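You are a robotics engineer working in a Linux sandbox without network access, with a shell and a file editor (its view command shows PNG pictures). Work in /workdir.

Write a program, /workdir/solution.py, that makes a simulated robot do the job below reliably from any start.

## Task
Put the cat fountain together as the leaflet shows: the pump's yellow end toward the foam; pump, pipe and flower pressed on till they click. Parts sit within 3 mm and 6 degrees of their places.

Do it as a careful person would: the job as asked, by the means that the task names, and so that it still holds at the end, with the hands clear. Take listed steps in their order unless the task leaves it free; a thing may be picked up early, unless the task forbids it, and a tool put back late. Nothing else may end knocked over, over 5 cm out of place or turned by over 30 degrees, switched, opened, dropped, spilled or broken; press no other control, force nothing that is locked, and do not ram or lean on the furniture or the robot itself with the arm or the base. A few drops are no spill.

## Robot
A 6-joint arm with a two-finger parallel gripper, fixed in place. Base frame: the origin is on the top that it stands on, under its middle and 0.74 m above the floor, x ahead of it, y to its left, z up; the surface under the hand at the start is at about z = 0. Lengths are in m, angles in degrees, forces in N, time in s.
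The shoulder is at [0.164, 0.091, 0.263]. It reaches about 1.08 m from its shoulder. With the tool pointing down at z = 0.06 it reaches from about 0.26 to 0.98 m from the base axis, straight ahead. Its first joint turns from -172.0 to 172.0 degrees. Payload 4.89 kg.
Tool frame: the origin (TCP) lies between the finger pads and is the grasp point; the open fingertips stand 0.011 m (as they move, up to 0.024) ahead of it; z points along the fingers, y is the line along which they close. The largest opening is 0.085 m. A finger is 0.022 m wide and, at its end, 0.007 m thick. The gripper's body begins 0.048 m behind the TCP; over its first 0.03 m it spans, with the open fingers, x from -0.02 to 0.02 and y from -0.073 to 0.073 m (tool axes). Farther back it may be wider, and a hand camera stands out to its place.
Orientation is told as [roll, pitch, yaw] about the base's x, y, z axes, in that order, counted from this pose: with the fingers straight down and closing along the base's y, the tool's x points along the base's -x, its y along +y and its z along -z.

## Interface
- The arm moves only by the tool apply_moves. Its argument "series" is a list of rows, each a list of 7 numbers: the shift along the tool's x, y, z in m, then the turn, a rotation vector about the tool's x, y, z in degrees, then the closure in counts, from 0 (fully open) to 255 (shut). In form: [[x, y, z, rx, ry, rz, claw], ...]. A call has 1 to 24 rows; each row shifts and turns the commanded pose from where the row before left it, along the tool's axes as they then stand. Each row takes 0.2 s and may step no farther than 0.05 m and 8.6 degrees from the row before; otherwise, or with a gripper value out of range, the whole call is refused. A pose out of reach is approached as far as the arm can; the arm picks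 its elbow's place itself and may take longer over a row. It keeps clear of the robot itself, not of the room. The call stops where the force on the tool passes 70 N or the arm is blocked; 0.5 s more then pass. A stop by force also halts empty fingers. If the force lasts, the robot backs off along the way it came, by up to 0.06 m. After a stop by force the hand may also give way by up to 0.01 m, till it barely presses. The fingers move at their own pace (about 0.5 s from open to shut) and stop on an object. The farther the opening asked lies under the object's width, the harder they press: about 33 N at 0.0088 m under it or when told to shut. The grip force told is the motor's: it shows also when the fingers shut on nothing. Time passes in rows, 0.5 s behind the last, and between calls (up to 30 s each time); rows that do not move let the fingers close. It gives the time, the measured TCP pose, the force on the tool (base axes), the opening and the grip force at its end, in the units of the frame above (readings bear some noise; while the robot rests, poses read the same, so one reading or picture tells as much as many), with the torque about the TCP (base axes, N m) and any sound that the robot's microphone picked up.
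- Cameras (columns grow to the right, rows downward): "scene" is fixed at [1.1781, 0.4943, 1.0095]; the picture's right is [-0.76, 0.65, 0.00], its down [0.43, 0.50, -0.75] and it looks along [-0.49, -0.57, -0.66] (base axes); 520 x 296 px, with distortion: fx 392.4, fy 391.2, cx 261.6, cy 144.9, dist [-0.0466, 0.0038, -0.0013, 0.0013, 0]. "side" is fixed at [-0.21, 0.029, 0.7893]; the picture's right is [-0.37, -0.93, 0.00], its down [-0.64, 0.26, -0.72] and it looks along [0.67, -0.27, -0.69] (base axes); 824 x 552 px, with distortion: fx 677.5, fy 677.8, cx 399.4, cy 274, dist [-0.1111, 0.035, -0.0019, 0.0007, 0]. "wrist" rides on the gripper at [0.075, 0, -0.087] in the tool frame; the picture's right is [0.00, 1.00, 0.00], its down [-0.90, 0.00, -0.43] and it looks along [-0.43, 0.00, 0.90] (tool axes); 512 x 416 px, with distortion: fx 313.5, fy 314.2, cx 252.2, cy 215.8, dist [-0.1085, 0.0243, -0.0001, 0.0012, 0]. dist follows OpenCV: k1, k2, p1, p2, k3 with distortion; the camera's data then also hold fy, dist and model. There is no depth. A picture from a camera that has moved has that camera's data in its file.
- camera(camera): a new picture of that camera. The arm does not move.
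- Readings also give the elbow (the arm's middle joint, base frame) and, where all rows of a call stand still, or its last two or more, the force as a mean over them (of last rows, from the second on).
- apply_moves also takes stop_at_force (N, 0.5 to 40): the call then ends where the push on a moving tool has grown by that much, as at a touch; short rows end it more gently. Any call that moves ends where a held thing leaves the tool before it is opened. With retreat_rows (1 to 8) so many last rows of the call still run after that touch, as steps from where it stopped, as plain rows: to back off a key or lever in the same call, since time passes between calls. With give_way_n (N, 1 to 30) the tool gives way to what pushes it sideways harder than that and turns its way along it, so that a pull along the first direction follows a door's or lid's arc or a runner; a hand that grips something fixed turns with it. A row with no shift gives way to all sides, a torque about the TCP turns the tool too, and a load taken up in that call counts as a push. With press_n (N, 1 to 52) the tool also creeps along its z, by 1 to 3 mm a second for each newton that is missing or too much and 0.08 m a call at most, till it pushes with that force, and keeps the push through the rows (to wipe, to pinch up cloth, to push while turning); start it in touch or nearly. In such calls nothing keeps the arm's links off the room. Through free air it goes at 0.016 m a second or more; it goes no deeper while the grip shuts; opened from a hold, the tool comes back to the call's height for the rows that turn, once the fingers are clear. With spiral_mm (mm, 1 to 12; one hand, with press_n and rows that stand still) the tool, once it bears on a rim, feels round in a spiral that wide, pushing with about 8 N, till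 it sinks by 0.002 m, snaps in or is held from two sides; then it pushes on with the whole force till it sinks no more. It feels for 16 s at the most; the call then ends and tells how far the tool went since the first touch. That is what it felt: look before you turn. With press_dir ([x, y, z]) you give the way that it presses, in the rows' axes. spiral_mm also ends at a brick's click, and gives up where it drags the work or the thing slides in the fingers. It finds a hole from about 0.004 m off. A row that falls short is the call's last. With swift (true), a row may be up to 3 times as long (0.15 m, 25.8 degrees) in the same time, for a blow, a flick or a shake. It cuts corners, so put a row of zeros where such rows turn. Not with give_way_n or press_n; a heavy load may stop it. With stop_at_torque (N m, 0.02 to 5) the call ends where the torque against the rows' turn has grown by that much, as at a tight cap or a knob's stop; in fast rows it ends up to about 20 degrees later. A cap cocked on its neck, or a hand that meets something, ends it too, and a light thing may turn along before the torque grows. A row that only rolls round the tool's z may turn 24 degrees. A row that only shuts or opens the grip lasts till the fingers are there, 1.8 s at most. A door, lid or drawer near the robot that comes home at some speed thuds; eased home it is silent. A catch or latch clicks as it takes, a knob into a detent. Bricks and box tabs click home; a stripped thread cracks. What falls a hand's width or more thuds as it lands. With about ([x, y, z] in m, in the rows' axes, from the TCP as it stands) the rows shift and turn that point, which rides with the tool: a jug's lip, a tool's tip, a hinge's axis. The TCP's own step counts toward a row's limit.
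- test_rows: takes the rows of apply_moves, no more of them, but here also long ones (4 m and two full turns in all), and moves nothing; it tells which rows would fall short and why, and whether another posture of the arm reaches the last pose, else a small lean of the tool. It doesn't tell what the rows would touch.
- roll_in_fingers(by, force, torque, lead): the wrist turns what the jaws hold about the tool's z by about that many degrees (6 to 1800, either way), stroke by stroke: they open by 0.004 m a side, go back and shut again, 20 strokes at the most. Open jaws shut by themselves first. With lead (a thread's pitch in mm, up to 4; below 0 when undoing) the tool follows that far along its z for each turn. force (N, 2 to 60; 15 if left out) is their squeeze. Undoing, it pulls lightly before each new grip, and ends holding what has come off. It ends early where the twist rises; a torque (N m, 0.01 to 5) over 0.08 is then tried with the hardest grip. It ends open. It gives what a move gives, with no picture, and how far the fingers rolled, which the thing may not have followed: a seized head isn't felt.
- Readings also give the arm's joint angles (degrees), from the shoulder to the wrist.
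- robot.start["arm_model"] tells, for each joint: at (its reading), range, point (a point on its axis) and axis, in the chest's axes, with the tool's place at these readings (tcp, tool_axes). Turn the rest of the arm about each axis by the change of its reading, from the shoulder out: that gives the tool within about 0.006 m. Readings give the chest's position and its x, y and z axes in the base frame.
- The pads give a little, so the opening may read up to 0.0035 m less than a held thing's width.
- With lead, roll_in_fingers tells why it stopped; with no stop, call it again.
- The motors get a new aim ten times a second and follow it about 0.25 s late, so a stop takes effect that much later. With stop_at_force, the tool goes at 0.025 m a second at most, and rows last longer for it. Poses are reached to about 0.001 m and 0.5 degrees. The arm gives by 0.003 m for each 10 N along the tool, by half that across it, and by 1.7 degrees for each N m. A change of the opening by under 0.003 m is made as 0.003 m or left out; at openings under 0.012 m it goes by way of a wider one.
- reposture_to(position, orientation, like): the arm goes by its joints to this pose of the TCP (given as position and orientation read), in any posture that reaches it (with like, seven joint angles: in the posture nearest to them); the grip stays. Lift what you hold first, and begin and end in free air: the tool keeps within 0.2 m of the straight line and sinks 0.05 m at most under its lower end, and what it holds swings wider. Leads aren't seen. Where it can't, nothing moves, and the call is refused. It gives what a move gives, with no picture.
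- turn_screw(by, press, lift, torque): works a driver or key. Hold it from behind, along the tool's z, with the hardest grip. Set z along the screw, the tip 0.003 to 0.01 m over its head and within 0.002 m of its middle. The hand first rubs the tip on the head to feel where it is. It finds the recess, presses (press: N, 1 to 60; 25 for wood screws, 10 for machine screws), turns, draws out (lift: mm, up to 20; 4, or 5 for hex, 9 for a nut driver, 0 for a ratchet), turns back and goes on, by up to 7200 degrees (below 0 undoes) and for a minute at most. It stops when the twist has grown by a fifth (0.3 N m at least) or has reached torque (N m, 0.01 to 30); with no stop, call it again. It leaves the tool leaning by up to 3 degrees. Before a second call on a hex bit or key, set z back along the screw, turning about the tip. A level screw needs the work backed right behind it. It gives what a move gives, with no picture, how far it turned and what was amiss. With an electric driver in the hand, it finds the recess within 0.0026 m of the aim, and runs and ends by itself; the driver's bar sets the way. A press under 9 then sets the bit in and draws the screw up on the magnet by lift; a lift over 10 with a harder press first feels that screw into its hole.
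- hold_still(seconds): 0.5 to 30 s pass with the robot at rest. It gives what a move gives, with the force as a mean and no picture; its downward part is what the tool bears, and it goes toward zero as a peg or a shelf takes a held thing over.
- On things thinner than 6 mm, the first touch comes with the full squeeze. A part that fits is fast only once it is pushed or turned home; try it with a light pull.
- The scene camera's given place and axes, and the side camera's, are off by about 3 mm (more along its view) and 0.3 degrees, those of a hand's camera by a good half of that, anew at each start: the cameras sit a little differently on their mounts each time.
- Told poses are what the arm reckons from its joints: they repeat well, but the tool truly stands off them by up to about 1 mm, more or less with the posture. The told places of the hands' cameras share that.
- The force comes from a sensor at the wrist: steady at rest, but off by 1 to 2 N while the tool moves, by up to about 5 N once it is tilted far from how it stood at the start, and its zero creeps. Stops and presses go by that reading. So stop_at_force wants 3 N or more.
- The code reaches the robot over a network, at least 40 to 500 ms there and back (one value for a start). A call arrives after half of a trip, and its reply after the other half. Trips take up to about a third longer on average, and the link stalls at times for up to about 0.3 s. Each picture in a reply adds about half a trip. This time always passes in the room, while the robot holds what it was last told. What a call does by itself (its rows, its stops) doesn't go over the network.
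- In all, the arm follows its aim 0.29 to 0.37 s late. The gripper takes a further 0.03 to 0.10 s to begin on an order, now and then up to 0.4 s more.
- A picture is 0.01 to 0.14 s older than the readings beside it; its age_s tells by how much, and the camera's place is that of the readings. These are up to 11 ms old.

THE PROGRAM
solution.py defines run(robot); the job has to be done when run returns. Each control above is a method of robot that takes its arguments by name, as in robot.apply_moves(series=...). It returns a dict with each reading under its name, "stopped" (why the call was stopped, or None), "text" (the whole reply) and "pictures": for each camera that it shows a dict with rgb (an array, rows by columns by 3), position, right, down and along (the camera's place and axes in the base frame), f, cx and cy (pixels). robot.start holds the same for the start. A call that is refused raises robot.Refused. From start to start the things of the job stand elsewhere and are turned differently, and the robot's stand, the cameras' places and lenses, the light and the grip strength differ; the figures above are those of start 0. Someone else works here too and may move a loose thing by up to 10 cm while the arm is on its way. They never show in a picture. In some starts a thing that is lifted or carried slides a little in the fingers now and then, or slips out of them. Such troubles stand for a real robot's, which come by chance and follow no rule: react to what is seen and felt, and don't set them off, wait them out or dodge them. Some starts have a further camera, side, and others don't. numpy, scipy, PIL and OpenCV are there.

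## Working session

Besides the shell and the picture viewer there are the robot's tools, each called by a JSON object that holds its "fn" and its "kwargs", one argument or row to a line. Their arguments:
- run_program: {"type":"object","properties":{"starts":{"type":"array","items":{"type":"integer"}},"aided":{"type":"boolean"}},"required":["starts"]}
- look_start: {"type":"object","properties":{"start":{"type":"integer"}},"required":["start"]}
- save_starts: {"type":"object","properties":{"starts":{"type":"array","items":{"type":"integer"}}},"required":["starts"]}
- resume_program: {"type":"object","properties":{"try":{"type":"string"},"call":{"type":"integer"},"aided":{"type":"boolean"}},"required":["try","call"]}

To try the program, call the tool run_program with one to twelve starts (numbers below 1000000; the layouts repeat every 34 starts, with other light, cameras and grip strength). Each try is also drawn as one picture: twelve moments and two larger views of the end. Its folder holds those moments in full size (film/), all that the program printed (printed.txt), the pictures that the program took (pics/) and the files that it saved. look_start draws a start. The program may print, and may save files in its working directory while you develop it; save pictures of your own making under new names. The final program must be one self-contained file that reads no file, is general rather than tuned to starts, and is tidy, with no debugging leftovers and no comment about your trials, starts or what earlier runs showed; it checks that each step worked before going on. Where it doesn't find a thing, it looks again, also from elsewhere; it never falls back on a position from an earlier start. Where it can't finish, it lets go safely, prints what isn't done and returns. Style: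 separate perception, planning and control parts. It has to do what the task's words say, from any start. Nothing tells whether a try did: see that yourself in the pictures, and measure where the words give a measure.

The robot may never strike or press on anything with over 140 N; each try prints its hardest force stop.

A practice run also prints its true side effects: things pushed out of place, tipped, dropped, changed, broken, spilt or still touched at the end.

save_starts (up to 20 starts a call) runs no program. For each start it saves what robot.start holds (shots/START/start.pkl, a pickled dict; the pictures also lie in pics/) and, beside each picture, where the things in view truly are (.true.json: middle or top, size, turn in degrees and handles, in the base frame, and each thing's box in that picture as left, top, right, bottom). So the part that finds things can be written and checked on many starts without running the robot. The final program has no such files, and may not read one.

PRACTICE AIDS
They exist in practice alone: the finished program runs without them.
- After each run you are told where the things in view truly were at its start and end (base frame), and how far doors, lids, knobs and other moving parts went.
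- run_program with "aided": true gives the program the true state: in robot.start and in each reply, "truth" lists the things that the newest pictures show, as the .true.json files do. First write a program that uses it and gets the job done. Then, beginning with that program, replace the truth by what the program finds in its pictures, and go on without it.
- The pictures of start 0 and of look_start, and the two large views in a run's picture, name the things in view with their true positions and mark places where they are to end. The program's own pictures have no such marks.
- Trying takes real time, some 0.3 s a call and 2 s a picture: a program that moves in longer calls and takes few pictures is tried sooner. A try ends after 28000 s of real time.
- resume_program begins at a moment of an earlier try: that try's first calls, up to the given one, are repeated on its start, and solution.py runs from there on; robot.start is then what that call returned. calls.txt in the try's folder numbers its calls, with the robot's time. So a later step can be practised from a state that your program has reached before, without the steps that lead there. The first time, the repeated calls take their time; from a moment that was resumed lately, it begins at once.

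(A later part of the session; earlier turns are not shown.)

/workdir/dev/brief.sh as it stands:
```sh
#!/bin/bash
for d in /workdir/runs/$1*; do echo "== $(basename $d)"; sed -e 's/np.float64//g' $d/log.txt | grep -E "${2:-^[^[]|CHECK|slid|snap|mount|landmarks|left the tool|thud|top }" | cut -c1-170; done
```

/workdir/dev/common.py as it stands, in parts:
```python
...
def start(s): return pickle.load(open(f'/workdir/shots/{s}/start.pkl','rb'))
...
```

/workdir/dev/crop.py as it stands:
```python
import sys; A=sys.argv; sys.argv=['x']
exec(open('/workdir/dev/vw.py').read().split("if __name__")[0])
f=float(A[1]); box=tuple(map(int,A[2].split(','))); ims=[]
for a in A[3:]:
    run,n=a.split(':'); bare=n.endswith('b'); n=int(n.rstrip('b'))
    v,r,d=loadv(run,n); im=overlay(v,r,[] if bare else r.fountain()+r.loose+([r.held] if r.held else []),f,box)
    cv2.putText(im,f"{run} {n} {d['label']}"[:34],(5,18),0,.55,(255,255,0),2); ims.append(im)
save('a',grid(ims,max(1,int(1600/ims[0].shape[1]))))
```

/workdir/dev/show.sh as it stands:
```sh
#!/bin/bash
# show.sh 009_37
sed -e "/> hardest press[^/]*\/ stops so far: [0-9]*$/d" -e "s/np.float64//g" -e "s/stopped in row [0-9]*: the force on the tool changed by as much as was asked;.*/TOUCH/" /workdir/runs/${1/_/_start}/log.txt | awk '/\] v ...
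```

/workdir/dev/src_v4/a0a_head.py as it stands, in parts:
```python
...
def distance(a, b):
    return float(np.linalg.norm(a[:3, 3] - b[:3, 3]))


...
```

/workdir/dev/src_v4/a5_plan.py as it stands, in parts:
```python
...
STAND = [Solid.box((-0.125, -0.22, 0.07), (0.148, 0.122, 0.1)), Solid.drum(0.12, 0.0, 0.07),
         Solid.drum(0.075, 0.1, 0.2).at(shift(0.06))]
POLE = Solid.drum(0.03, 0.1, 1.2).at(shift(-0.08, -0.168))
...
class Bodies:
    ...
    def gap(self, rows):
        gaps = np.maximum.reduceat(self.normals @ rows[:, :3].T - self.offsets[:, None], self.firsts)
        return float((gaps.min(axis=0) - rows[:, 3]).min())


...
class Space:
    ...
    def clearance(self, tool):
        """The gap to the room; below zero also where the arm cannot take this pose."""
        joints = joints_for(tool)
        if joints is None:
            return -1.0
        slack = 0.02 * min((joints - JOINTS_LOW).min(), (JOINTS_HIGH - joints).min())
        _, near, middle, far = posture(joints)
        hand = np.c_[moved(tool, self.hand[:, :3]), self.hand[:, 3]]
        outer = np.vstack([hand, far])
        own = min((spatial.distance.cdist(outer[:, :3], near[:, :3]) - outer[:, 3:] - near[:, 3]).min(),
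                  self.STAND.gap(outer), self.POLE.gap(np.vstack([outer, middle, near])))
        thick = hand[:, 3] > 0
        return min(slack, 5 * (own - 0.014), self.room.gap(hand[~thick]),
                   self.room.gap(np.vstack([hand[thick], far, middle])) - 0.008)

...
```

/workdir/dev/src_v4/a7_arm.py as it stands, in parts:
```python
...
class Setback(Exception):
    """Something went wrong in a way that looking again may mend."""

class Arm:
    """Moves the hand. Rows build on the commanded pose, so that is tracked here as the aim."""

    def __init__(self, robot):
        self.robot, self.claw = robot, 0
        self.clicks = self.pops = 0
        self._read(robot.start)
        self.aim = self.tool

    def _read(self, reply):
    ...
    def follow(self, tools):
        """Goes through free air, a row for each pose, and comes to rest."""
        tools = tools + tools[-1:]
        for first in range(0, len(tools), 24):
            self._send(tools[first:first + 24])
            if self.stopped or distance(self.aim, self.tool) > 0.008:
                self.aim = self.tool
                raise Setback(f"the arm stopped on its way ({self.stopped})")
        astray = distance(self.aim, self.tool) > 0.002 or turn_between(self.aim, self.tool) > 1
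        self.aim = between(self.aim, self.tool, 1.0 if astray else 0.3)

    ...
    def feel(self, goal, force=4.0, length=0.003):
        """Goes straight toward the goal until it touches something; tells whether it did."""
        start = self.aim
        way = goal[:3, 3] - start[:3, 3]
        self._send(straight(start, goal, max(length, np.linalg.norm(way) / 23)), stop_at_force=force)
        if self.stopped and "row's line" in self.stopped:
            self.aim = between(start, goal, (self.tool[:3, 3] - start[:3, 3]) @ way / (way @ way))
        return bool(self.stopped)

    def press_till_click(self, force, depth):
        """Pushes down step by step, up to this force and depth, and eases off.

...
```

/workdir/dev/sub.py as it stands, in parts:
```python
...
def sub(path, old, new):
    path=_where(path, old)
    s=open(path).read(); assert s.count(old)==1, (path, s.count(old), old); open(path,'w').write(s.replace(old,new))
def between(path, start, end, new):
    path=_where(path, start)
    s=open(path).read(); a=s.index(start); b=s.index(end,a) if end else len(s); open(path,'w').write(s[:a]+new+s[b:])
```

```bash
cd /workdir/dev; (python3 t_plan.py plain 0 > plan_before.txt 2>&1 &) ; sleep 5; cat > e1.py <<'EOF'
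from sub import *
sub('a5_plan.py','''                  self.STAND.gap(outer), self.POLE.gap(np.vstack([outer, middle, near])))''',
'''                  self.STAND.gap(np.vstack([outer, middle])), self.POLE.gap(np.vstack([outer, middle, near])))''')
sub('a7_arm.py','''class Arm:
''','''class Blocked(Setback):
    """The hand does not get where it should, so it had better come another way."""


class Arm:
''')
sub('a7_arm.py','''                raise Setback(f"the arm stopped on its way ({self.stopped})")
''','''                raise Blocked(f"the arm stopped on its way ({self.stopped or 'it falls short'})")
''')
sub('a7_arm.py','''            self.aim = between(start, goal, (self.tool[:3, 3] - start[:3, 3]) @ way / (way @ way))
        return bool(self.stopped)
''','''            self.aim = between(start, goal, (self.tool[:3, 3] - start[:3, 3]) @ way / (way @ way))
        if not self.stopped and distance(self.aim, self.tool) > 0.005:
            self.aim = self.tool
        return bool(self.stopped)
''')
EOF
cat sub.py; python3 e1.py; ./show.sh 023_68 | cut -c1-160 | sed -n 1,110p
```

```text
import glob
def _where(path, text):
    first='/workdir/dev/src/'+path+'.py'
    hits=[f for f in sorted(glob.glob('/workdir/dev/src/a*.py')) if text in open(f).read()]
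    assert hits, ('not found', text)
    if first in hits: return first
    assert len(hits)==1, (hits, text)
    return hits[0]
def sub(path, old, new):
    path=_where(path, old)
    s=open(path).read(); assert s.count(old)==1, (path, s.count(old), old); open(path,'w').write(s.replace(old,new))
def between(path, start, end, new):
    path=_where(path, start)
    s=open(path).read(); a=s.index(start); b=s.index(end,a) if end else len(s); open(path,'w').write(s[:a]+new+s[b:])
[0] landmarks 0.5 0.8 4.0,3.8,-1
v1 [9] bowl [0.81, 0.6, 0.58, 0.39] -1.2,0.2,0
v2 [16] bowl [0.79, 0.55, 0.54, 0.37] 1.2,1.5,0
v3 [22] bowl [0.49, 0.38, 0.32, 0.24] 1.9,-1.7,0
v4 [34] bowl [0.78, 0.57, 0.55, 0.39] -0.4,-0.4,1
[34] mount [-0.91 -0.18  1.64] [-0.36  0.19  0.02] [(0.7391979418342296), (0.5333021877946899)] 0.4,0.4,1
v5 [39] leaflet [0.16 4.85 0.11] 0.84 37
[39] spot [('pipe', 0.23, '254.8,-28.0,93'), ('pipe', 0.22, '306.6,96.6,-3'), ('pipe', 0.2, '284.7,106.7,-180'), ('pipe', 0.19, '148.7,22.1,-94'), ('foam', 0.82
[39] missing ['pump', 'pipe', 'filter', 'flower'] False
v6 [51] leaflet [ 1.37 -0.61 -0.21] 0.81 77
[51] spot [('holder', 0.4, '0.6,1.7,-0'), ('filter', 0.79, '0.5,0.6,-0'), ('filter', 0.77, '-0.1,0.5,-0'), ('flower', 0.79, '0.3,1.1,0')]
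[51] missing ['pump', 'pipe'] False
v7 [66] spot [('pump', 0.66, '-0.5,-0.8,0'), ('pipe', 0.22, '1074.2,322.4,-155'), ('pipe', 0.18, '633.4,-165.9,-3'), ('pipe', 0.17, '1059.6,229.5,-3'), ('dish',
[66] missing ['pipe'] True
v8 [79] spot [('pipe', 0.27, '285.5,110.6,-179'), ('pipe', 0.22, '148.2,19.7,-92'), ('pipe', 0.21, '-0.2,-4.0,179'), ('pipe', 0.19, '201.4,29.7,-3'), ('pipe', 0
[79] missing ['pipe'] True
v9 [90] leaflet [ 0.22 -2.16  0.12] 0.61 189
[90] spot [('foam', 0.73, '0.2,-0.2,3'), ('filter', 0.72, '-1.2,1.2,-0'), ('filter', 0.7, '-0.5,1.0,0'), ('dish', 0.38, '-2.7,-8.6,0'), ('flower', 0.61, '-0.7,1
[90] missing ['pipe'] True
v10 [102] leaflet [ 0.25 -0.16  0.09] 0.62 224
[102] spot [('dish', 0.63, '-1.2,0.0,0')]
[102] missing ['pipe'] True
v11 [114] leaflet [0.04 0.35 0.12] 0.62 340
[114] spot [('foam', 0.66, '0.7,-0.8,-1'), ('filter', 0.73, '0.3,0.0,-0'), ('filter', 0.44, '3.8,-16.5,-0'), ('flower', 0.6, '0.2,0.2,0')]
[114] missing ['pipe'] True
v12 [124] spot [('foam', 0.74, '0.2,0.7,3'), ('filter', 0.74, '-1.3,0.3,0'), ('dish', 0.63, '-0.9,0.6,0'), ('dish', 0.5, '-3.0,-9.1,0')]
[124] missing ['pipe'] True
v13 [137] spot [('pump', 0.72, '-0.6,-1.9,-1'), ('pipe', 0.25, '1060.1,355.6,-3'), ('pipe', 0.24, '1063.6,302.2,-3'), ('pipe', 0.23, '1061.3,382.5,-3'), ('pipe'
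[137] missing ['pipe'] True
v14 [149] spot [('pipe', 0.22, '158.1,14.0,-95'), ('pipe', 0.17, '163.3,26.5,-91'), ('holder', 0.65, '-0.2,-0.5,-0'), ('filter', 0.71, '0.4,-0.8,0'), ('filter',
[149] missing ['pipe'] True
v15 [156] spot [('pump', 0.64, '-0.3,0.2,0')]
[156] missing ['pipe'] True
v16 [165] spot [('pipe', 0.2, '186.2,110.7,99'), ('pipe', 0.18, '218.5,-55.1,-177'), ('holder', 0.72, '0.6,1.0,-0'), ('filter', 0.85, '-0.1,-0.2,-0'), ('dish', 
[165] missing ['pipe'] True
v17 [174] spot [('foam', 0.73, '0.1,-0.5,1'), ('dish', 0.8, '-0.2,0.1,-0')]
[174] missing ['pipe'] True
v18 [184] spot [('pipe', 0.27, '211.4,27.7,-3'), ('pipe', 0.21, '298.9,77.3,-86'), ('pipe', 0.18, '281.5,111.4,179'), ('holder', 0.75, '0.5,-0.4,-0'), ('dish', 
[184] missing ['pipe'] True
v19 [193] spot [('filter', 0.74, '-0.1,-0.2,0'), ('filter', 0.68, '-1.0,-0.2,-0'), ('filter', 0.3, '-2.4,-15.6,-0'), ('flower', 0.62, '-0.7,0.0,1')]
[193] missing ['pipe'] True
v20 [202] spot [('dish', 0.47, '-0.9,-0.9,0')]
[202] missing ['pipe'] True
v21 [216] spot [('pump', 0.29, '-959.6,-51.5,113'), ('pump', 0.24, '-967.7,-41.3,113'), ('flower', 0.32, '1.0,0.7,-4')]
[216] missing ['pipe'] True
v22 [224] spot [('pipe', 0.28, '308.3,-199.1,129'), ('pipe', 0.26, '437.9,-266.9,-3'), ('pipe', 0.22, '441.0,-253.2,-3'), ('foam', 0.73, '0.3,-0.7,2'), ('filter
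[224] missing ['pipe'] True
v23 [233] spot [('pipe', 0.18, '790.2,430.0,-155')]
[233] missing ['pipe'] True
v24 [241] spot [('pump', 0.26, '-9.4,36.5,-169'), ('pump', 0.23, '25.8,11.5,30'), ('pipe', 0.19, '1061.2,322.4,-3')]
[241] missing ['pipe'] True
v25 [253] spot [('foam', 0.61, '0.6,-0.8,2'), ('foam', 0.41, '8.9,3.1,76')]
[253] missing ['pipe'] True
v26 [259] spot [('foam', 0.75, '-0.2,-0.2,2')]
[259] missing ['pipe'] True
v27 [264] spot [('foam', 0.6, '1.4,-0.2,-6'), ('filter', 0.59, '-0.1,0.2,0'), ('filter', 0.3, '5.2,-24.5,-0'), ('flower', 0.63, '-0.6,0.6,1')]
[264] missing ['pipe'] True
v28 [272] spot [('foam', 0.67, '-0.1,-0.6,1'), ('dish', 0.37, '-2.9,-9.2,0'), ('dish', 0.33, '-1.1,2.2,1')]
[272] missing ['pipe'] True
[272] PLAN pump True 0.2 0.02 0.0
v29 [280] lying pump 0.7 -0.6,0.6,0 2.5
v30 [283] lying pump 0.67 -0.7,0.7,0 0.24
[290] gripped 0.04 0.04 27.2
v31 [292] held pump fast [0.22 0.01 0.01] [-0.01  0.1   0.  ] [0.76 0.76 0.76 0.76 0.77]
v32 [299] held pump fast [0.24 0.05 0.17] [-0.03  0.03  0.03] [0.59 0.59 0.59 0.6  0.61]
[299] fountain [-0.12  0.08  0.05 -0.58] 0.68 249 0.3,0.5,1
v33 [304] held pump fast [ 0.37 -0.1   0.15] [-0.02  0.05 -0.07] [0.51 0.51 0.51 0.51 0.52]
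[304] fountain [-0.13  0.06 -0.04 -0.2 ] 0.69 91 0.2,0.6,1
[309]    > TOUCH
[309] touch pump [ 0.31 -0.14  0.92] [-0.08 -0.06 -0.07] [-0.6  0.5  0.8] True
[310] push [-1.6  1.3  5.4] 0.1
[312] push [-1.2  0.6  9.8] 0.1
[314] push [-1.9  0.8 14.7] 0.2
[315] push [-3.1  1.7 19.6] 0.6
[317]    > heard: snap
[317] push [-4.7  2.1 22.6] 1.2
v34 [324] fountain [ 0.14  0.01 -0.05 -0.03] 0.6 493 0.3,0.6,0
[324] CHECK pump [ 0.12 -0.1   0.  ] [0.   0.   0.44] 0.55 [ 4.38  1.07 -0.51] [  1.99 -10.06   0.61] 0.65 True
[324] PLAN foam True 0.42 0.01 0.0
v35 [332] lying foam 0.76 0.8,-0.6,1 0.48
v36 [335] lying foam 0.68 0.6,-0.7,1 0.29
[341] gripped 0.03 0.04 10.3
v37 [344] held foam fast [-0.12  0.05  0.03] [-0.   -0.07  0.  ] [0.85 0.87 0.85 0.86 0.87]
v38 [348] held foam fast [-0.41  0.05 -0.03] [-0.01 -0.03  0.02] [0.71 0.7  0.7  0.71 0.7 ]
[348] fountain [ 0.6  -0.02  0.22 -0.14] 0.61 425 0.9,0.3,1
v39 [353] held foam fast [-0.08 -0.26  0.01] [ 0.02 -0.03 -0.01] [0.73 0.74 0.66 0.66 0.67]
[353] fountain [ 0.26 -0.34 -0.07  0.12] 0.48 286 1.0,-0.1,1
[359]    > TOUCH
[359] touch foam [-0.58 -0.44 -0.33] [-0.12 -0.05 -0.23] [-0.5  0.8  1.5] True
v40 [364] fountain [-0.27  0.02  0.02  0.11] 0.55 578 0.7,0.0,1
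[364] CHECK foam [-0.63 -0.09  0.  ] [ 0.    0.   -0.27] 0.62 [ 6.62 -0.18  0.12] [ -0.52 -16.33  -0.43] 0.8 False
v41 [368] spot []
[368] missing ['pipe'] True
v42 [372] spot []
[372] missing ['pipe'] True
v43 [377] spot []
[377] missing ['pipe'] True
v44 [383] spot []
[383] missing ['pipe'] True
v45 [393] spot [('pipe', 0.22, '25.3,-10.1,-3'), ('pipe', 0.2, '10.0,-4.8,-1')]
[393] missing [] False
v46 [400] spot []
[400] missing [] False
v47 [406] spot []
[406] missing [] False
v48 [412] spot []
[412] missing [] False
v49 [417] spot [('pipe', 0.22, '8.2,-4.0,-1'), ('pipe', 0.21, '-0.0,0.7,-0')]
[417] missing [] False
v50 [426] spot []
```

```bash
cd /workdir/dev; ./show.sh 023_68 | cut -c1-200 | sed -n 110,150p; ./brief.sh 023 | cut -c1-200 | sed -n 170,260p; python3 crop.py 1.3 0,0,512,416 023_68:8 023_68:45 023_68:49 023_68:52
```

```text
v50 [426] spot []
[426] missing [] False
v51 [431] spot []
[431] missing [] False
v52 [435] spot []
[435] missing [] False
v53 [442] spot []
[442] missing [] False
v54 [451] spot [('pipe', 0.23, '1079.8,310.8,28'), ('pipe', 0.19, '1074.3,310.7,-158')]
[451] missing [] False
v55 [459] spot []
[459] missing [] False
v56 [464] spot []
[464] missing [] False
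v57 [469] spot []
[469] missing [] False
v58 [474] spot []
[474] missing [] False
v59 [479] spot []
[479] missing [] False
v60 [483] spot [('pipe', 0.25, '-0.4,-0.4,-1'), ('pipe', 0.2, '3.8,-2.4,-175')]
[483] missing [] False
v61 [491] spot []
[491] missing [] False
v62 [497] spot []
[497] missing [] False
[497] PLAN pipe True 2.54 55.01 37.6
v63 [503] lying pipe 0.28 -0.2,0.2,-0 0.09
v64 [507] lying pipe 0.37 -0.0,0.1,-0 0.18
[515] gripped 0.02 0.02 27.6
v65 [517] held pipe fast [-0.    0.08 -0.11] [-0.    0.12  0.13] [0.49 0.49 0.49 0.5  0.51]
v66 [523] held pipe fast [0.23 0.24 0.08] [-0.04  0.13 -0.03] [0.57 0.57 0.57 0.57 0.58]
[523] fountain [-0.35 -0.27  0.07 -0.43] 0.52 527 0.3,-0.1,1
v67 [528] held pipe fast [0.14 0.26 0.07] [-0.04  0.08 -0.03] [0.52 0.52 0.52 0.52 0.51]
[528] fountain [-0.14  0.31 -0.28 -0.52] 0.51 456 0.3,0.2,0
[533]    > TOUCH
[533] touch pipe [0.04 0.33 1.83] [-0.12 -0.01  0.16] [-0.6  1.3  0.6] True
v68 [538] fountain [-0.09  0.    0.25 -0.43] 0.53 690 0.2,0.3,1
[538] CHECK pipe [1.36 0.47 0.  ] [ 0.   0.  -0.1] 0.57 [-0.72  0.31  1.6 ] [-0.2   0.57  0.07] 0.62 False
[548]    > TOUCH
[548] top 0.81
[239]    > heard: snap
[285] CHECK filter holder [-1.86  0.36  0.  ] [ 0.    0.   -0.07] 0.66 [-1.68  0.11  1.3 ] [0.07 0.56 0.06] 0.7 False
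[319] CHECK first filter [ 1.94 -0.65  0.  ] [ 0.    0.   -0.16] 0.8 [ 1.98 -0.79 -0.32] [-0.63 -0.12 -0.18] 0.8 False
second filter: the part has been moved
second filter: there is no way to take the part there
[370] CHECK second filter [ 2.1  -1.01  0.  ] [0.   0.   0.23] 0.74 [ 2.22 -1.47 -0.51] [-0.47 -0.42  0.22] 0.75 False
[406] CHECK dish [-0.13 -0.03 -0.  ] [ 0.    0.   -0.23] 0.73 [-0.08  0.02  0.41] [-0.1   0.19 -0.29] 0.73 False
[442]    > heard: snap
[448] CHECK flower [-1.1  -0.31 -0.  ] [ 0.    0.   -0.28] 0.48 [-0.97  0.35  0.51] [ 2.02 -0.37 -0.3 ] 0.5 True
The fountain is put together.
== 023_start70
[0] landmarks 0.59 0.78 -0.6,0.7,0
[27] mount [ 0.32  0.48 -0.15] [ 0.07  0.12 -0.06] [(0.8057796365225716), (0.5899412168265107)] -0.4,0.2,-0
[82] held pump slid-sag [-0.61  0.04  4.59] [-0.    0.09 -0.13] [0.36 0.35 0.35 0.7  0.73]
[99]    > heard: snap
[105] CHECK pump [0.05 0.06 0.  ] [0.   0.   0.17] 0.67 [ 5.66 -0.19 -0.54] [ -0.36 -11.78   0.05] 0.82 True
[141] CHECK foam [-0.38  0.47  0.  ] [ 0.    0.   -0.29] 0.64 [-5.64  0.57  0.87] [-0.09 13.11 -0.18] 0.7 False
[182] CHECK pipe [ 1.55 -0.42  0.  ] [0.   0.   0.13] 0.56 [ 0.05 -0.36  1.73] [ 0.07 -0.3   0.03] 0.59 False
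[191] top 1.01
[197]    > heard: snap
[240] CHECK filter holder [-0.2  -0.52  0.  ] [0.   0.   0.12] 0.79 [-0.26 -0.41  0.65] [ 0.07 -0.15  0.15] 0.8 False
[274] CHECK first filter [-0.08 -0.18  0.  ] [0.   0.   0.04] 0.83 [-0.05 -0.26 -0.24] [-0.44 -0.16  0.04] 0.83 False
[308] CHECK second filter [ 0.31 -1.03  0.  ] [0.   0.   0.19] 0.85 [ 0.31 -1.39 -0.5 ] [-0.4   0.02  0.19] 0.86 False
[344] CHECK dish [ 0.44 -0.46  0.  ] [ 0.    0.   -0.29] 0.79 [ 0.4  -0.4  -0.16] [ 0.01 -0.35 -0.41] 0.8 False
[366] held flower slid-sag [ 0.07  0.03 -2.01] [ 0.02 -0.15 -7.61] [0.33 0.33 0.44 0.5  0.45]
[381]    > heard: snap
[387] CHECK flower [ 0.32 -0.09  0.  ] [0.   0.   0.54] 0.5 [ 0.05 -2.72 -0.85] [-10.37   1.34   0.38] 0.53 True
The fountain is put together.
== 023_start71
[0] landmarks 0.57 0.75 0.9,1.5,0
[30] mount [0.52 0.4  1.36] [-0.13 -0.34 -0.03] [(0.5810701146070473), (0.4295102018149657)] -0.1,-0.2,0
[125]    > heard: snap
[131] CHECK pump [0.12 0.04 0.  ] [0.   0.   0.19] 0.57 [ 5.1   1.28 -0.35] [  2.4  -12.5    0.81] 0.72 True
[165] CHECK foam [ 0.03 -0.08  0.  ] [0.   0.   0.37] 0.57 [6.91 0.11 0.71] [  0.23 -16.37   0.41] 0.82 False
[200] CHECK pipe [ 0.97 -0.3   0.  ] [0.  0.  0.1] 0.49 [-1.4  -0.62  1.95] [-0.38  0.2   0.26] 0.53 False
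[208] top 1.11
[213]    > heard: snap
[254] CHECK filter holder [ 1.1   0.39 -0.  ] [ 0.    0.   -0.08] 0.76 [1.   0.3  0.57] [ 0.12 -0.35 -0.16] 0.77 False
[284] CHECK first filter [-1.33 -0.18  0.  ] [0.   0.   0.17] 0.75 [-1.34 -0.35 -0.76] [-0.57 -0.01  0.17] 0.77 False
[319] CHECK second filter [1.29 0.38 0.  ] [0.   0.   0.29] 0.76 [ 1.31  0.56 -0.77] [ 0.6  -0.1   0.27] 0.78 False
[349] held dish slid-swung [ 0.05  0.56 -0.14] [-0.11  3.05  0.12] [0.57 0.68 0.58 0.65 0.7 ]
[362] held dish slid-swung [ 0.17  0.02 -0.14] [ 0.1  -1.63 -0.09] [0.62 0.67 0.62 0.67 0.68]
[373] CHECK dish [ 0.19 -0.2   0.  ] [ 0.    0.   -0.01] 0.72 [ 0.26 -0.36 -0.28] [-0.27 -0.26  0.07] 0.73 False
[406]    > heard: snap
[411] CHECK flower [ 0.89 -0.64  0.  ] [0.   0.   0.31] 0.54 [ 1.05 -0.48  0.15] [ 0.42 -0.43  0.33] 0.54 True
The fountain is put together.
== 023_start72
[0] landmarks 0.56 0.83 3.2,-2.7,-0
[30] mount [-0.56 -0.87  0.06] [-0.35  0.09 -0.  ] [(0.7572751054460055), (0.543134649461306)] -0.2,0.8,-0
[97]    > heard: snap
[102] CHECK pump [-0.21 -0.19  0.  ] [ 0.    0.   -0.19] 0.68 [ 0.94  0.12 -0.66] [-0.53 -2.49 -1.  ] 0.71 True
[138] CHECK foam [ 0.3  -0.54  0.  ] [0.   0.   0.47] 0.6 [-6.97 -0.43  0.13] [ 0.51 16.49  0.28] 0.82 False
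[173] CHECK pipe [1.73 0.05 0.  ] [0.   0.   0.37] 0.6 [-0.3   0.05  2.51] [ 0.07 -0.71  0.34] 0.66 False
[180] top 0.71
[185]    > heard: snap
[226] CHECK filter holder [-0.52  0.66  0.  ] [0.   0.   0.09] 0.83 [-0.49  0.59  0.53] [0.11 0.08 0.11] 0.84 False
[260] CHECK first filter [-0.55  0.3   0.  ] [0.   0.   0.17] 0.81 [-0.59  0.4  -0.47] [0.35 0.17 0.16] 0.82 False
[292] CHECK second filter [ 0.61 -0.36  0.  ] [ 0.    0.   -0.19] 0.81 [ 0.61 -0.53 -0.69] [-0.48 -0.01 -0.2 ] 0.82 False
[323] CHECK dish [ 0.05 -0.36  0.  ] [ 0.   0.  -0.2] 0.74 [ 0.25 -0.12  0.58] [ 0.32 -0.13 -0.2 ] 0.75 False
[355]    > heard: snap
[360] CHECK flower [-0.23  0.1   0.  ] [0.   0.   0.23] 0.69 [0.11 0.18 0.72] [-0.25 -0.41  0.34] 0.69 True
The fountain is put together.
```

View /workdir/dev/a.png

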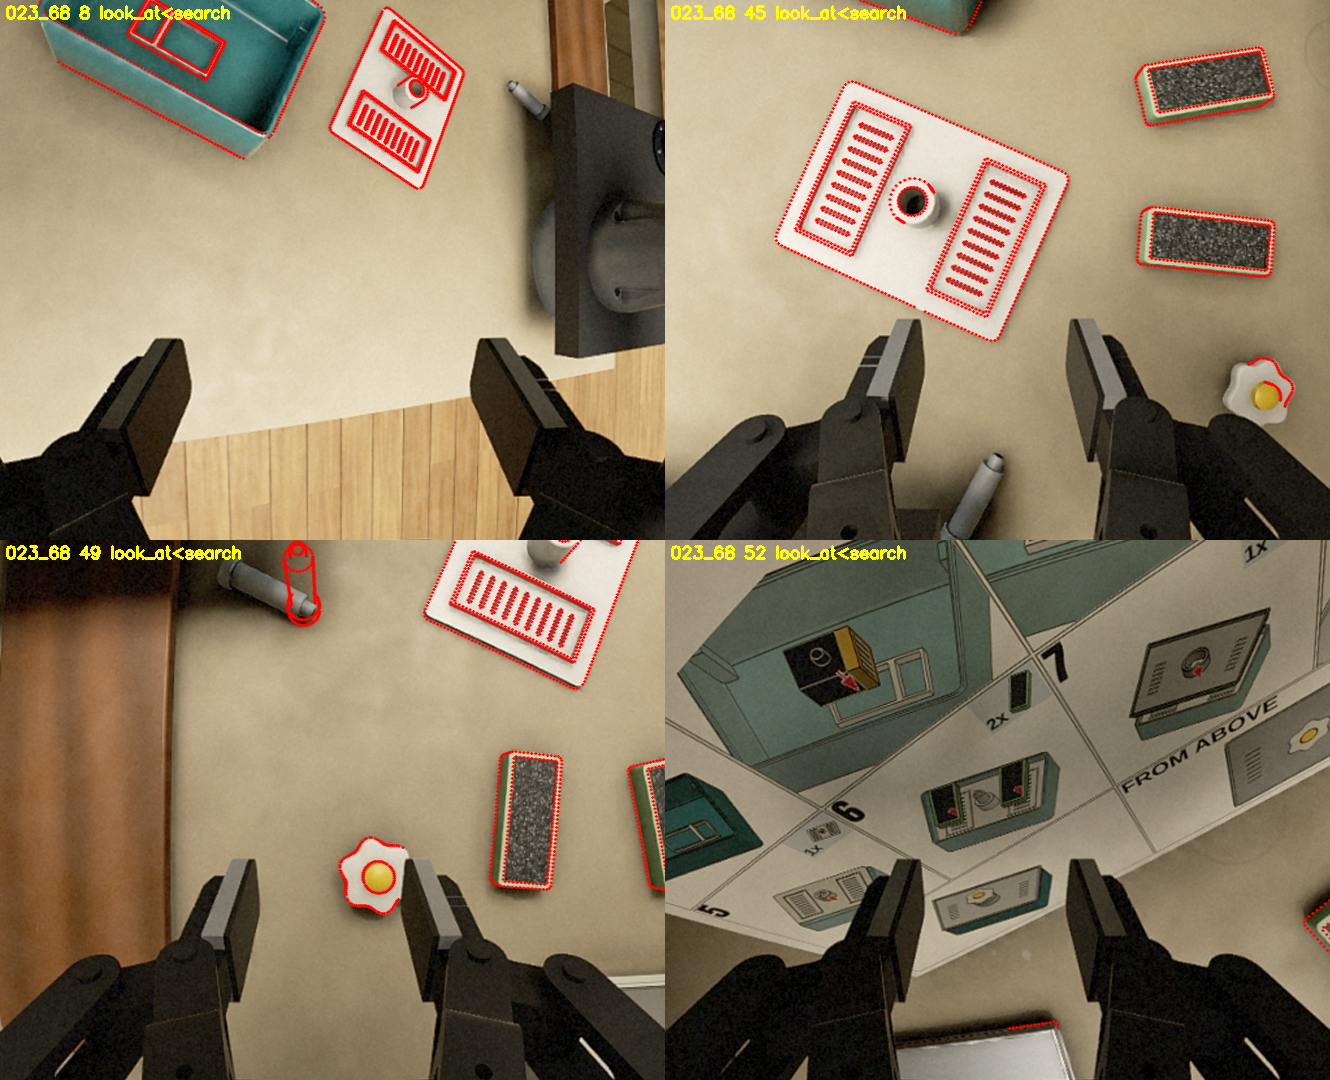

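```bash
cd /workdir/dev; cat src/a4a_find.py src/a3_fit.py; cat devhooks.py vw.py
```

```text
# ======================================================================================
# Perception: finding things
# ======================================================================================

Found = namedtuple("Found", "pose score")
LYING = (0.005, 0.005, 0.0004, 0.2, 0.2, 6.0)


def colour_match(means):
    return np.prod([0.2 + 0.8 * mean for mean in means], axis=0)


def colours_seen(view, shape, where, solids=()):
    """How well the picture has the shape's colours at this pose, from 0.2 or less up to 1."""
    means, blockers = [], view.blockers(solids)
    if shape.turned:
        where = where @ turn(Z, heading(-(inverse(where) @ view.camera)[:2, 3]))
    for colour, spots in shape.patches(where):
        points = moved(inverse(view.camera) @ where, spots)
        pixels = view.pixels(points)
        shows = view.contains(pixels) & ~np.any([solid.hides(points) for solid in blockers] or [False], axis=0)
        means.append(lookup(view.colours[colour], pixels[None, shows]).mean() if shows.any() else 0.6)
    return float(colour_match(means))


def refit(view, shape, guess, sigma, solids=(), pivot=None, reach=12.0, slack=1.0):
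    """The pose near the guess that fits the picture; sigma is told along and about the pivot's axes."""
    pivot = pose(position=guess[:3, 3]) if pivot is None else pivot
    before, after = inverse(view.camera) @ pivot, inverse(pivot) @ guess
    sight = Sight(view, shape, lambda x: before @ nudge(x) @ after, view.blockers(solids))
    fit = fit_edges([sight], sigma, reach, slack)
    return Found(pivot @ nudge(fit.x) @ after, fit.score)


def share_seen(view, shape, where, solids=()):
    """How much of a shape's outline at this pose is in the picture and not hidden."""
    place = inverse(view.camera) @ where
    points = shape.visible(place, view.blockers(solids))[1]
    return view.contains(view.pixels(moved(place, points))).sum() / max(1, len(shape.visible(place)[0]))


def plainness(view, shape, where, solids=()):
    """How far the colours, and the share of the outline that shows, bear out a fit."""
    return min(1.0, share_seen(view, shape, where, solids) / 0.6) * colours_seen(view, shape, where, solids)


def recognise(view, shape, guess, sigma, solids=(), pivot=None, reach=12.0):
    """As refit, but the score also counts the colours, and how much of the shape shows."""
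    where, score = refit(view, shape, guess, sigma, solids, pivot, reach, 1.5 if shape.turned else 1.0)
    return Found(where, score * plainness(view, shape, where, solids))


class Overhead:
    """A picture redrawn on level planes as if seen from above, to slide the shapes over."""

    DIRECTIONS, UNSEEN = 8, 0.3

    def __init__(self, view, centre, half_width, cell, solids=()):
        self.view, self.cell, self.solids, self.layers = view, cell, solids, {}
        steps = np.arange(-half_width, half_width, 4 * cell)
        points = np.stack(np.meshgrid(centre[0] + steps, centre[1] + steps, [0.02]), axis=-1).reshape(-1, 3)
        seen = moved(inverse(view.camera), points)
        shows = view.contains(view.pixels(seen)) & (seen[:, 2] > 0)
        low, high = (points[shows].min(axis=0), points[shows].max(axis=0)) if shows.any() else (points[0], points[0])
        self.xs, self.ys = (np.arange(low[axis], high[axis] + 2 * cell, cell) for axis in (0, 1))
        columns, rows = np.meshgrid(*(np.arange(0.0, size, 4) + 1.5 for size in view.size))
        rays = np.stack([columns, rows], axis=-1).reshape(-1, 1, 2)
        lens = np.array([[view.focal[0], 0, view.centre[0]], [0, view.focal[1], view.centre[1]], [0, 0, 1]])
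        rays = np.c_[cv2.undistortPoints(rays, lens, view.lens)[:, 0], np.ones(len(rays))]
        rays *= (view.camera[2, 3] / np.maximum(-rays @ view.camera[2, :3], 0.05))[:, None]
        hidden = np.any([solid.hides(rays) for solid in view.blockers(solids)] or [np.zeros(len(rays))], axis=0)
        self.open = cv2.resize(1 - hidden.reshape(rows.shape).astype(np.float32), tuple(map(int, view.size)))

    def layer(self, z):
        """Maps of the edges by direction, and of the colours, on the plane nearest to this height."""
        level = round(z / (2 * self.cell))
        if level not in self.layers:
            points = np.stack(np.meshgrid(self.xs, self.ys, [level * 2 * self.cell]), axis=-1)[:, :, 0]
            pixels = self.view.project(points)
            shows = (self.view.contains(pixels, 3) & (lookup(self.open, pixels) > 0.9)).astype(np.float32)
            image = cv2.GaussianBlur(lookup(self.view.vivid, pixels), (0, 0), 0.8)
            gx, gy = (cv2.Sobel(image, cv2.CV_32F, dx, 1 - dx, scale=0.125) for dx in (1, 0))
            xx, xy, yy = ((a * b).mean(axis=2) for a, b in ((gx, gx), (gx, gy), (gy, gy)))
            edges = []
            for angle in np.arange(self.DIRECTIONS) * 2 * np.pi / self.DIRECTIONS:
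                normal = (xx + yy) / 2 - float(np.cos(angle)) * (xx - yy) / 2 - float(np.sin(angle)) * xy
                steep = np.maximum(0, np.sqrt(np.maximum(0, 5 * normal - 4 * (xx + yy))) - self.view.grain)
                edges.append(cv2.GaussianBlur(steep / (steep + 2.0 + 2 * self.view.grain), (0, 0), 0.9))
            edges = [edge - 0.5 * across for edge, across in zip(edges, np.roll(edges, self.DIRECTIONS // 2, axis=0))]
            colours = [lookup(colour, pixels) for colour in self.view.colours]
            self.layers[level] = [shows * (chart - self.UNSEEN / 2) for chart in edges + colours]
        return self.layers[level]

    def _mean(self, points, charts):
        """For every cell, the mean of the charts at these offsets from it."""
        total = np.zeros((len(self.ys), len(self.xs)), np.float32)
        height, width = total.shape
        for (x, y, z), chart in zip(points, charts):
            dx, dy = round(x / self.cell), round(y / self.cell)
            if abs(dx) < width and abs(dy) < height:
                total[max(0, -dy):height - max(0, dy), max(0, -dx):width - max(0, dx)] += \
                    self.layer(z)[chart][max(0, dy):height + min(0, dy), max(0, dx):width + min(0, dx)]
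        return total / len(points) + self.UNSEEN / 2

    def candidates(self, kind, rest, count):
        """The likeliest poses of a kind that lies in this rest pose."""
        index, points = kind.shape.visible(POINTING_DOWN @ shift(z=-0.6) @ rest)
        samples = kind.shape.samples[index]
        some = np.searchsorted(np.cumsum(samples[:, 14]), (np.arange(64) + 0.5) / 64 * samples[:, 14].sum())
        radius = np.linalg.norm(moved(rest, points)[:, :2], axis=1).max()
        period = kind.period if rest[2, 2] > 0.99 else 360
        yaws = np.linspace(0, period, int(period / np.clip(np.degrees(2.5 * self.cell / radius), 3, 12)), False)
        scores = []
        for yaw in yaws:
            place = turn(Z, yaw) @ rest
            along = samples[some, 3:6] @ place[:3, :3].T
            charts = np.rint(heading(along.T) / 180 * self.DIRECTIONS).astype(int) % self.DIRECTIONS
            colours = [self._mean(moved(place, spots), [self.DIRECTIONS + colour] * len(spots))
                       for colour, spots in kind.shape.patches(rest)]
            scores.append(self._mean(moved(place, points[some]), charts) * colour_match(colours))
        scores = np.array(scores)
        peaks = np.argwhere((scores == ndimage.maximum_filter(scores, (5, 9, 9), mode=("wrap", "nearest", "nearest")))
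                            & (scores > max(0.05, 0.5 * scores.max())))
        peaks = peaks[np.argsort(-scores[tuple(peaks.T)])[:count]]
        return [flat_pose(self.xs[x], self.ys[y], yaws[yaw]) @ rest for yaw, y, x in peaks]

    def find(self, kind, count=4, rests=None):
        """Sightings of a kind on the table, the best first."""
        found = []
        for rest in rests or kind.rests[:1]:
            for guess in self.candidates(kind, rest, count):
                sigma = np.array(LYING) * (self.cell / 0.003, self.cell / 0.003, 1, 1, 1, 0.7)
                found.append(recognise(self.view, kind.shape, guess, sigma, self.solids, guess @ inverse(rest), 8.0))
        return sorted(found, key=lambda sighting: -sighting.score)


# ======================================================================================
# Perception: pictures and edge fitting
# ======================================================================================

def ramp(values, start, end):
    return np.clip((values - start) / (end - start), 0.0, 1.0)


def surroundings(channel):
    """The median over a wide patch round each pixel."""
    coarse = ndimage.median_filter(channel[4::8, 4::8], 13, mode="reflect")
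    return cv2.resize(coarse, channel.shape[::-1])


def colour_maps(rgb):
    """How well each pixel fits each colour, judged against the beige of the table."""
    logs = np.log(rgb + 6)
    red, blue, light = logs[..., 0] - logs[..., 1], logs[..., 2] - logs[..., 1], logs[..., 1]
    table = (red > 0) & (red < 0.22) & (blue > -0.42) & (blue < -0.11) & (light > 3.8)
    usual = [np.median(channel[table]) for channel in (red, blue, light)] if table.mean() > 0.05 else (0.09, -0.24, 5.0)
    red, blue, light = red - usual[0], blue - usual[1], light - usual[2]
    red_around, blue_around = surroundings(red), surroundings(blue)
    neutral = ramp(red, -0.3, -0.2) * ramp(light, -1.5, -1.0)
    grey = ramp(blue - blue_around, 0.03, 0.08) * neutral
    glaring = ramp(blue, 0.08, 0.14) * ramp(light, 0.35, 0.05)  # black plastic that mirrors a lamp
    return [ramp(red, -0.14, -0.3) * ramp(blue, 0.5, 0.38),
            ramp(blue, 0.28, 0.42) * ramp(red, -0.1, -0.2),
            ramp(blue, -0.06, -0.15) * ramp(blue - 0.5 * light, -0.12, -0.3) * ramp(red + 0.15 * blue, 0.2, 0.1),
            ramp(red, -0.03, -0.1) * ramp(blue, 0.2, 0.1) * ramp(red, -0.4, -0.3),
            np.maximum(ramp(light, -0.2, -0.6), glaring) * ramp(red, -0.4, -0.25),
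            ramp(blue, 0.03, 0.1) * neutral,
            grey,
            np.maximum(grey, ramp(light - surroundings(light), -0.2, -0.5)),
            ramp(np.hypot(red - red_around, np.maximum(blue - blue_around, 0.4 * (blue_around - blue))), 0.12, 0.06)
            * ramp(np.hypot(red_around, 0.5 * blue_around), 0.16, 0.11)]


def vivid(rgb):
    """The picture with its hues made stronger, so that grey stands out on beige."""
    logs = np.log(cv2.GaussianBlur(rgb, (0, 0), 0.7) + 20)
    return rgb + 200 * (logs - logs.mean(axis=2, keepdims=True))


def told_camera(picture):
    axes = np.column_stack([picture["right"], picture["down"], picture["along"]])
    return pose(Rotation.from_matrix(axes).as_matrix(), picture["position"])


class View:
    """A picture and its camera's pose. The hand camera's also knows where the hand was."""

    def __init__(self, picture, camera, tool=None, opening=None):
        self.camera, self.tool, self.opening = camera, tool, opening
        self.focal = np.array([picture["f"], picture.get("fy", picture["f"])])
        self.centre = np.array([picture["cx"], picture["cy"]])
        self.lens = np.array(picture.get("dist", np.zeros(5)), float)
        self.rgb = np.asarray(picture["rgb"], np.float32)
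        self.size = np.array(self.rgb.shape[1::-1])
        self.vivid = vivid(self.rgb)
        smooth = cv2.GaussianBlur(self.vivid, (0, 0), 0.8)
        self.slopes = [cv2.Sobel(smooth, cv2.CV_32F, dx, 1 - dx, scale=0.125) for dx in (1, 0)]
        steepness = np.sqrt((self.slopes[0] ** 2 + self.slopes[1] ** 2).mean(axis=2))
        self.grain = max(0.4, float(np.percentile(steepness, 40)))

    @cached_property
    def colours(self):
        return colour_maps(cv2.GaussianBlur(self.rgb, (0, 0), 0.7))

    def blockers(self, solids=()):
        """These solids of the room, and the hand if the camera rides on it, in the camera's frame."""
        to_camera = inverse(self.camera)
        hand = [] if self.tool is None else [solid.at(self.tool) for solid in hand_solids(self.opening)]
        return [solid.at(to_camera) for solid in hand + list(solids)]

    def pixels(self, points):
        """Where points given in the camera's frame show."""
        flat = np.clip(points[..., :2] / np.maximum(points[..., 2:], 1e-6), -1.5, 1.5)
        x, y = flat[..., 0], flat[..., 1]
        k1, k2, p1, p2, k3 = self.lens
        r2 = x * x + y * y
        gain = 1 + r2 * (k1 + r2 * (k2 + r2 * k3))
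        bent = np.stack([x * gain + 2 * p1 * x * y + p2 * (r2 + 2 * x * x),
                         y * gain + p1 * (r2 + 2 * y * y) + 2 * p2 * x * y], axis=-1)
        return self.centre + self.focal * bent

    def project(self, points):
        return self.pixels(moved(inverse(self.camera), points))

    def contains(self, pixels, margin=2):
        return ((pixels >= margin) & (pixels <= self.size - 1 - margin)).all(axis=-1)


def lookup(image, pixels):
    return cv2.remap(image, pixels.astype(np.float32), None, cv2.INTER_LINEAR, borderMode=cv2.BORDER_REPLICATE)


# A shape in a view: place(x) is its pose in the camera's frame for the unknowns x,
# and the blockers are solids in that frame which may stand in the way.
Sight = namedtuple("Sight", "view shape place blockers")
Fit = namedtuple("Fit", "x score count")


class EdgeScan:
    """Edge strength across every visible sample, and how the unknowns would move it."""

    STEP = 0.5

    def __init__(self, sights, x, sigma, reach):
        self.offsets = np.arange(-reach, reach + 0.01, self.STEP)
        scans = [self._scan(sight, x, sigma) for sight in sights]
        self.strength, self.slope, self.weight = (np.concatenate(column) for column in zip(*scans))
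        before, middle, after = self.strength[:, :-2], self.strength[:, 1:-1], self.strength[:, 2:]
        self.peaks = np.where((middle > before) & (middle >= after), middle, 0.0)
        bend = np.minimum(before - 2 * middle + after, -1e-9)
        self.peak_at = self.offsets[1:-1] + self.STEP * np.clip(0.5 * (before - after) / bend, -0.5, 0.5)

    def _scan(self, sight, x, sigma):
        view, place = sight.view, sight.place(x)
        index, points = sight.shape.visible(place, sight.blockers)
        pixels = view.pixels(moved(place, points))
        inside = view.contains(pixels)
        samples, points, pixels = sight.shape.samples[index[inside]], points[inside], pixels[inside]
        if not len(points):
            return np.zeros((0, len(self.offsets))), np.zeros((0, len(x))), np.zeros(0)
        along = unit(view.pixels(moved(place, points + 1e-4 * samples[:, 3:6])) - pixels)
        across = np.c_[-along[:, 1], along[:, 0]]
        slope = np.column_stack([
            ((view.pixels(moved(sight.place(x + 0.01 * step), points)) - pixels) * across).sum(axis=1) / 0.01
            for step in np.diag(sigma)])
        line = pixels[:, None] + self.offsets[None, :, None] * across[:, None]
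        gx, gy = (sum(lookup(image, line + side * along[:, None]) for side in (-1.0, 0.0, 1.0)) / 3
                  for image in view.slopes)
        normal = gx * across[:, :1, None] + gy * across[:, 1:, None]
        tangent = gx * along[:, :1, None] + gy * along[:, 1:, None]
        steep = np.sqrt(np.maximum(0.0, (normal ** 2 - 2 * tangent ** 2).mean(axis=2)))
        steep[normal.sum(axis=2) * samples[:, 13:14] > 0] *= 0.25
        steep = np.maximum(0.0, steep - view.grain)
        strength = steep / (steep + 2.0 + 2 * view.grain)
        if samples[:, 15].any():
            teal = np.max([lookup(view.colours[TEAL], line + beyond * across[:, None]) for beyond in (2.5, 4.0)], axis=0)
            strength *= 1 - 0.8 * teal * samples[:, 15:16]
        return strength, slope, samples[:, 14]

    def guesses(self, start, keep=6):
        """The best of many trial steps (in units of sigma), spread over the prior."""
        trials = start + np.random.default_rng(0).uniform(-2, 2, (2500, len(start)))
        some = np.linspace(0, len(self.weight) - 1, min(400, len(self.weight))).astype(int)
        width = self.offsets[-1] / 8 / self.STEP
        broad = ndimage.gaussian_filter1d(ndimage.maximum_filter1d(self.strength[some], int(width) + 1), width / 2)
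        at = np.rint((trials @ self.slope[some].T - self.offsets[0]) / self.STEP).astype(int)
        within = (at >= 0) & (at < len(self.offsets))
        scores = (broad[np.arange(len(some)), np.clip(at, 0, len(self.offsets) - 1)] * within) @ self.weight[some]
        return trials[np.argsort(-scores)[:keep]]

    def _match(self, step, width):
        miss = self.peak_at - (self.slope @ step)[:, None]
        merit = self.peaks * np.exp(-0.5 * (miss / width) ** 2)
        rows, best = np.arange(len(merit)), merit.argmax(axis=1)
        return miss[rows, best], merit[rows, best] * self.weight

    def settle(self, step, prior, widths, slack):
        """Robust least squares from a first step; gives the step and its score."""
        for width in widths:
            miss, merit = self._match(step, width * slack)
            merit = 0.3 * merit / slack ** 2
            stiffness = self.slope.T @ (self.slope * merit[:, None]) + np.eye(len(step))
            step = step + np.linalg.solve(stiffness, self.slope.T @ (merit * miss) + prior - step)
        return step, self._match(step, 0.8 * slack)[1].sum() / self.weight.sum()


def fit_edges(sights, sigma, reach=16.0, slack=1.0):
    """The unknowns x, expected within sigma of zero, that best lay the shapes on the pictures.

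    Edges are sought up to reach pixels away, and may miss the shapes by about slack pixels.
    """
    sigma, x = np.asarray(sigma, float), np.zeros(len(sigma))
    for stage, span in enumerate((reach, 5.0 * slack, 3.0 * slack)):
        scan = EdgeScan(sights, x, sigma, span)
        if len(scan.weight) < 12:
            return Fit(0 * x, 0.0, 0)
        prior, steps, widths = -x / sigma, [0 * x], (1.5, 1.0, 0.8, 0.7, 0.7)
        if stage == 0 and reach > 5 * slack:
            steps, widths = steps + list(scan.guesses(prior)), (3.0, 2.5, 2.0) + widths
        results = [scan.settle(step, prior, widths, slack) for step in steps]
        step, score = max(results, key=lambda result: result[1] - 0.002 * ((result[0] - prior) ** 2).sum())
        x = x + step * sigma
    return Fit(x, score, len(scan.weight))




# ---- dev hooks
import pickle, time
np.set_printoptions(suppress=True, precision=2, linewidth=200)
NAMES={'fountain bowl':'bowl','fountain pump':'pump','foam strainer':'foam','riser pipe':'pipe','filter holder':'holder','carbon filter':'filter','drinking dish':'dish','flower spout':'flower'}
DEV = dict(truth={}, n=0, t=0.0)
def log(*a):
    _print(f"[{DEV['t']:.0f}]", *[round(float(x), 2) if isinstance(x, (float, np.floating)) else x for x in a], flush=True, file=DEV.get('file'))
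import builtins; _print = builtins.print
def note_truth(reply):
    T = reply.get('truth') or []
    T = T.get('things', []) if isinstance(T, dict) else T
    for t in T:
        if t.get('name') in NAMES:
            L = DEV['truth'].setdefault(NAMES[t['name']], [])
            L.insert(0, t); del L[(6 if t['name'] == 'carbon filter' else 1):]
def log_reply(arm, reply):
    DEV['t'] = reply.get('time_s', 0.0); note_truth(reply)
    known = ('time_s', 'position', 'orientation', 'contact_force', 'ft_torque', 'grip_width', 'finger_force', 'joint', 'elbow', 'chest', 'mean force', 'truth')
    extra = [l for l in reply.get('text', '').split('\n') if l.strip() and not l.startswith(known)]
    if extra and DEV['t']: log('   >', ' / '.join(extra)[:420].replace("the commanded pose now lies on the row's line, as far along as the tool got", ''))
def off_truth(kind, where):
    L = DEV['truth'].get(kind.name)
    if not L: return None
    c = moved(where, (0, 0, {'pipe': .0375}.get(kind.name, 0.0)))
    t = min(L, key=lambda t: np.linalg.norm(c[:2] - t['centre'][:2]))
    yaw = heading(where[:2, 2] if abs(where[2, 2]) < .5 else where[:2, 0])
    return '%.1f,%.1f,%.0f' % (*((c[:2] - t['centre'][:2]) * 1e3), wrap(yaw - t['yaw'], 360 if abs(where[2, 2]) < .5 else kind.period))
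def log_view(job, picture, view):
    import sys; label = sys._getframe(2).f_code.co_name + "<" + sys._getframe(3).f_code.co_name
    DEV['n'] += 1; r = job.room or Room(Thing(BOWL, shift(9)), Thing(LEAFLET, shift(9)))
    pickle.dump(dict(picture={k: v for k, v in picture.items() if k != 'rgb'}, png=cv2.imencode('.png', picture['rgb'])[1], tool=view.tool, opening=view.opening, camera=view.camera, label=label,
        bowl=r.bowl.pose, leaflet=r.leaflet.pose, loose=[(t.kind.name, t.pose) for t in r.loose], seated=[(n, t.kind.name, t.pose) for n, t in r.seated.items()],
        held=r.held and (r.held.kind.name, r.held.pose), hold=r.hold and tuple(r.hold), truth={k: list(v) for k, v in DEV['truth'].items()}), open('v%03d.pkl' % DEV['n'], 'wb'))
    log('view', DEV['n'], label)
class Spy:
    def __init__(s, robot): s.r = robot
    def __getattr__(s, name): return getattr(s.r, name)
    def camera(s, **k):
        d = s.r.camera(**k); note_truth(d); return d
_run = run
def run(robot):
    global print
    DEV['file'] = open('log.txt', 'w')
    def print(*a): _print(*a); _print(*a, file=DEV['file'], flush=True)
    _run(Spy(robot))
import lib,sys,glob,pickle; exec(lib.source()); exec(open('/workdir/dev/devhooks.py').read())
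from vis import gam,grid,save
K={k.name:k for k in (BOWL,PUMP,FOAM,PIPE,HOLDER,FILTER,DISH,FLOWER,LEAFLET)}
def loadv(run,n):
    d=pickle.load(open(glob.glob(f'/workdir/runs/{run.replace("_","_start")}{"" if "_" in run else "*"}/v{n:03d}.pkl')[0],'rb'))
    v=View(dict(d['picture'],rgb=cv2.imdecode(d['png'],1)),d['camera'] if 'camera' in d else told_camera(d['picture'])@d['mount'],d['tool'],d['opening'])
    r=Room(Thing(BOWL,d['bowl']),Thing(LEAFLET,d['leaflet'])); r.loose=[Thing(K[k],p) for k,p in d['loose']]; r.seated={n:Thing(K[k],p) for n,k,p in d['seated']}
    r.held=d['held'] and Thing(K[d['held'][0]],d['held'][1]); DEV['truth']=d['truth']; r.hold=d['hold'] and Hold(*d['hold'])
    return v,r,d
def overlay(v,r,things,f=1.5,box=None,g=0.7):
    im=cv2.resize(gam(v.rgb,g),None,fx=f,fy=f,interpolation=cv2.INTER_CUBIC)
    for t in things:
        place=inverse(v.camera)@t.pose; i,p=t.kind.shape.visible(place,v.blockers(r.screens(t)))
        for u in v.pixels(moved(place,p)):
            if np.abs(u).max()<2000: cv2.circle(im,tuple(np.rint(((u+0.5)*f-0.5)*8).astype(int)),7,(255,0,0) if t is not r.held else (255,0,255),-1,cv2.LINE_AA,3)
    if box: im=im[int(box[1]*f):int(box[3]*f),int(box[0]*f):int(box[2]*f)]
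    return np.ascontiguousarray(im)
if __name__=='__main__':
    ims=[]; f=float(sys.argv[2])
    for n in map(int,sys.argv[3:]):
        v,r,d=loadv(sys.argv[1],n); im=overlay(v,r,r.fountain()+r.loose+([r.held] if r.held else []),f)
        cv2.putText(im,f"{n} {d['label']}",(5,18),0,.6,(255,255,0),2); ims.append(im)
    save('a',grid(ims,max(1,int(1600/(512*f)))))
```

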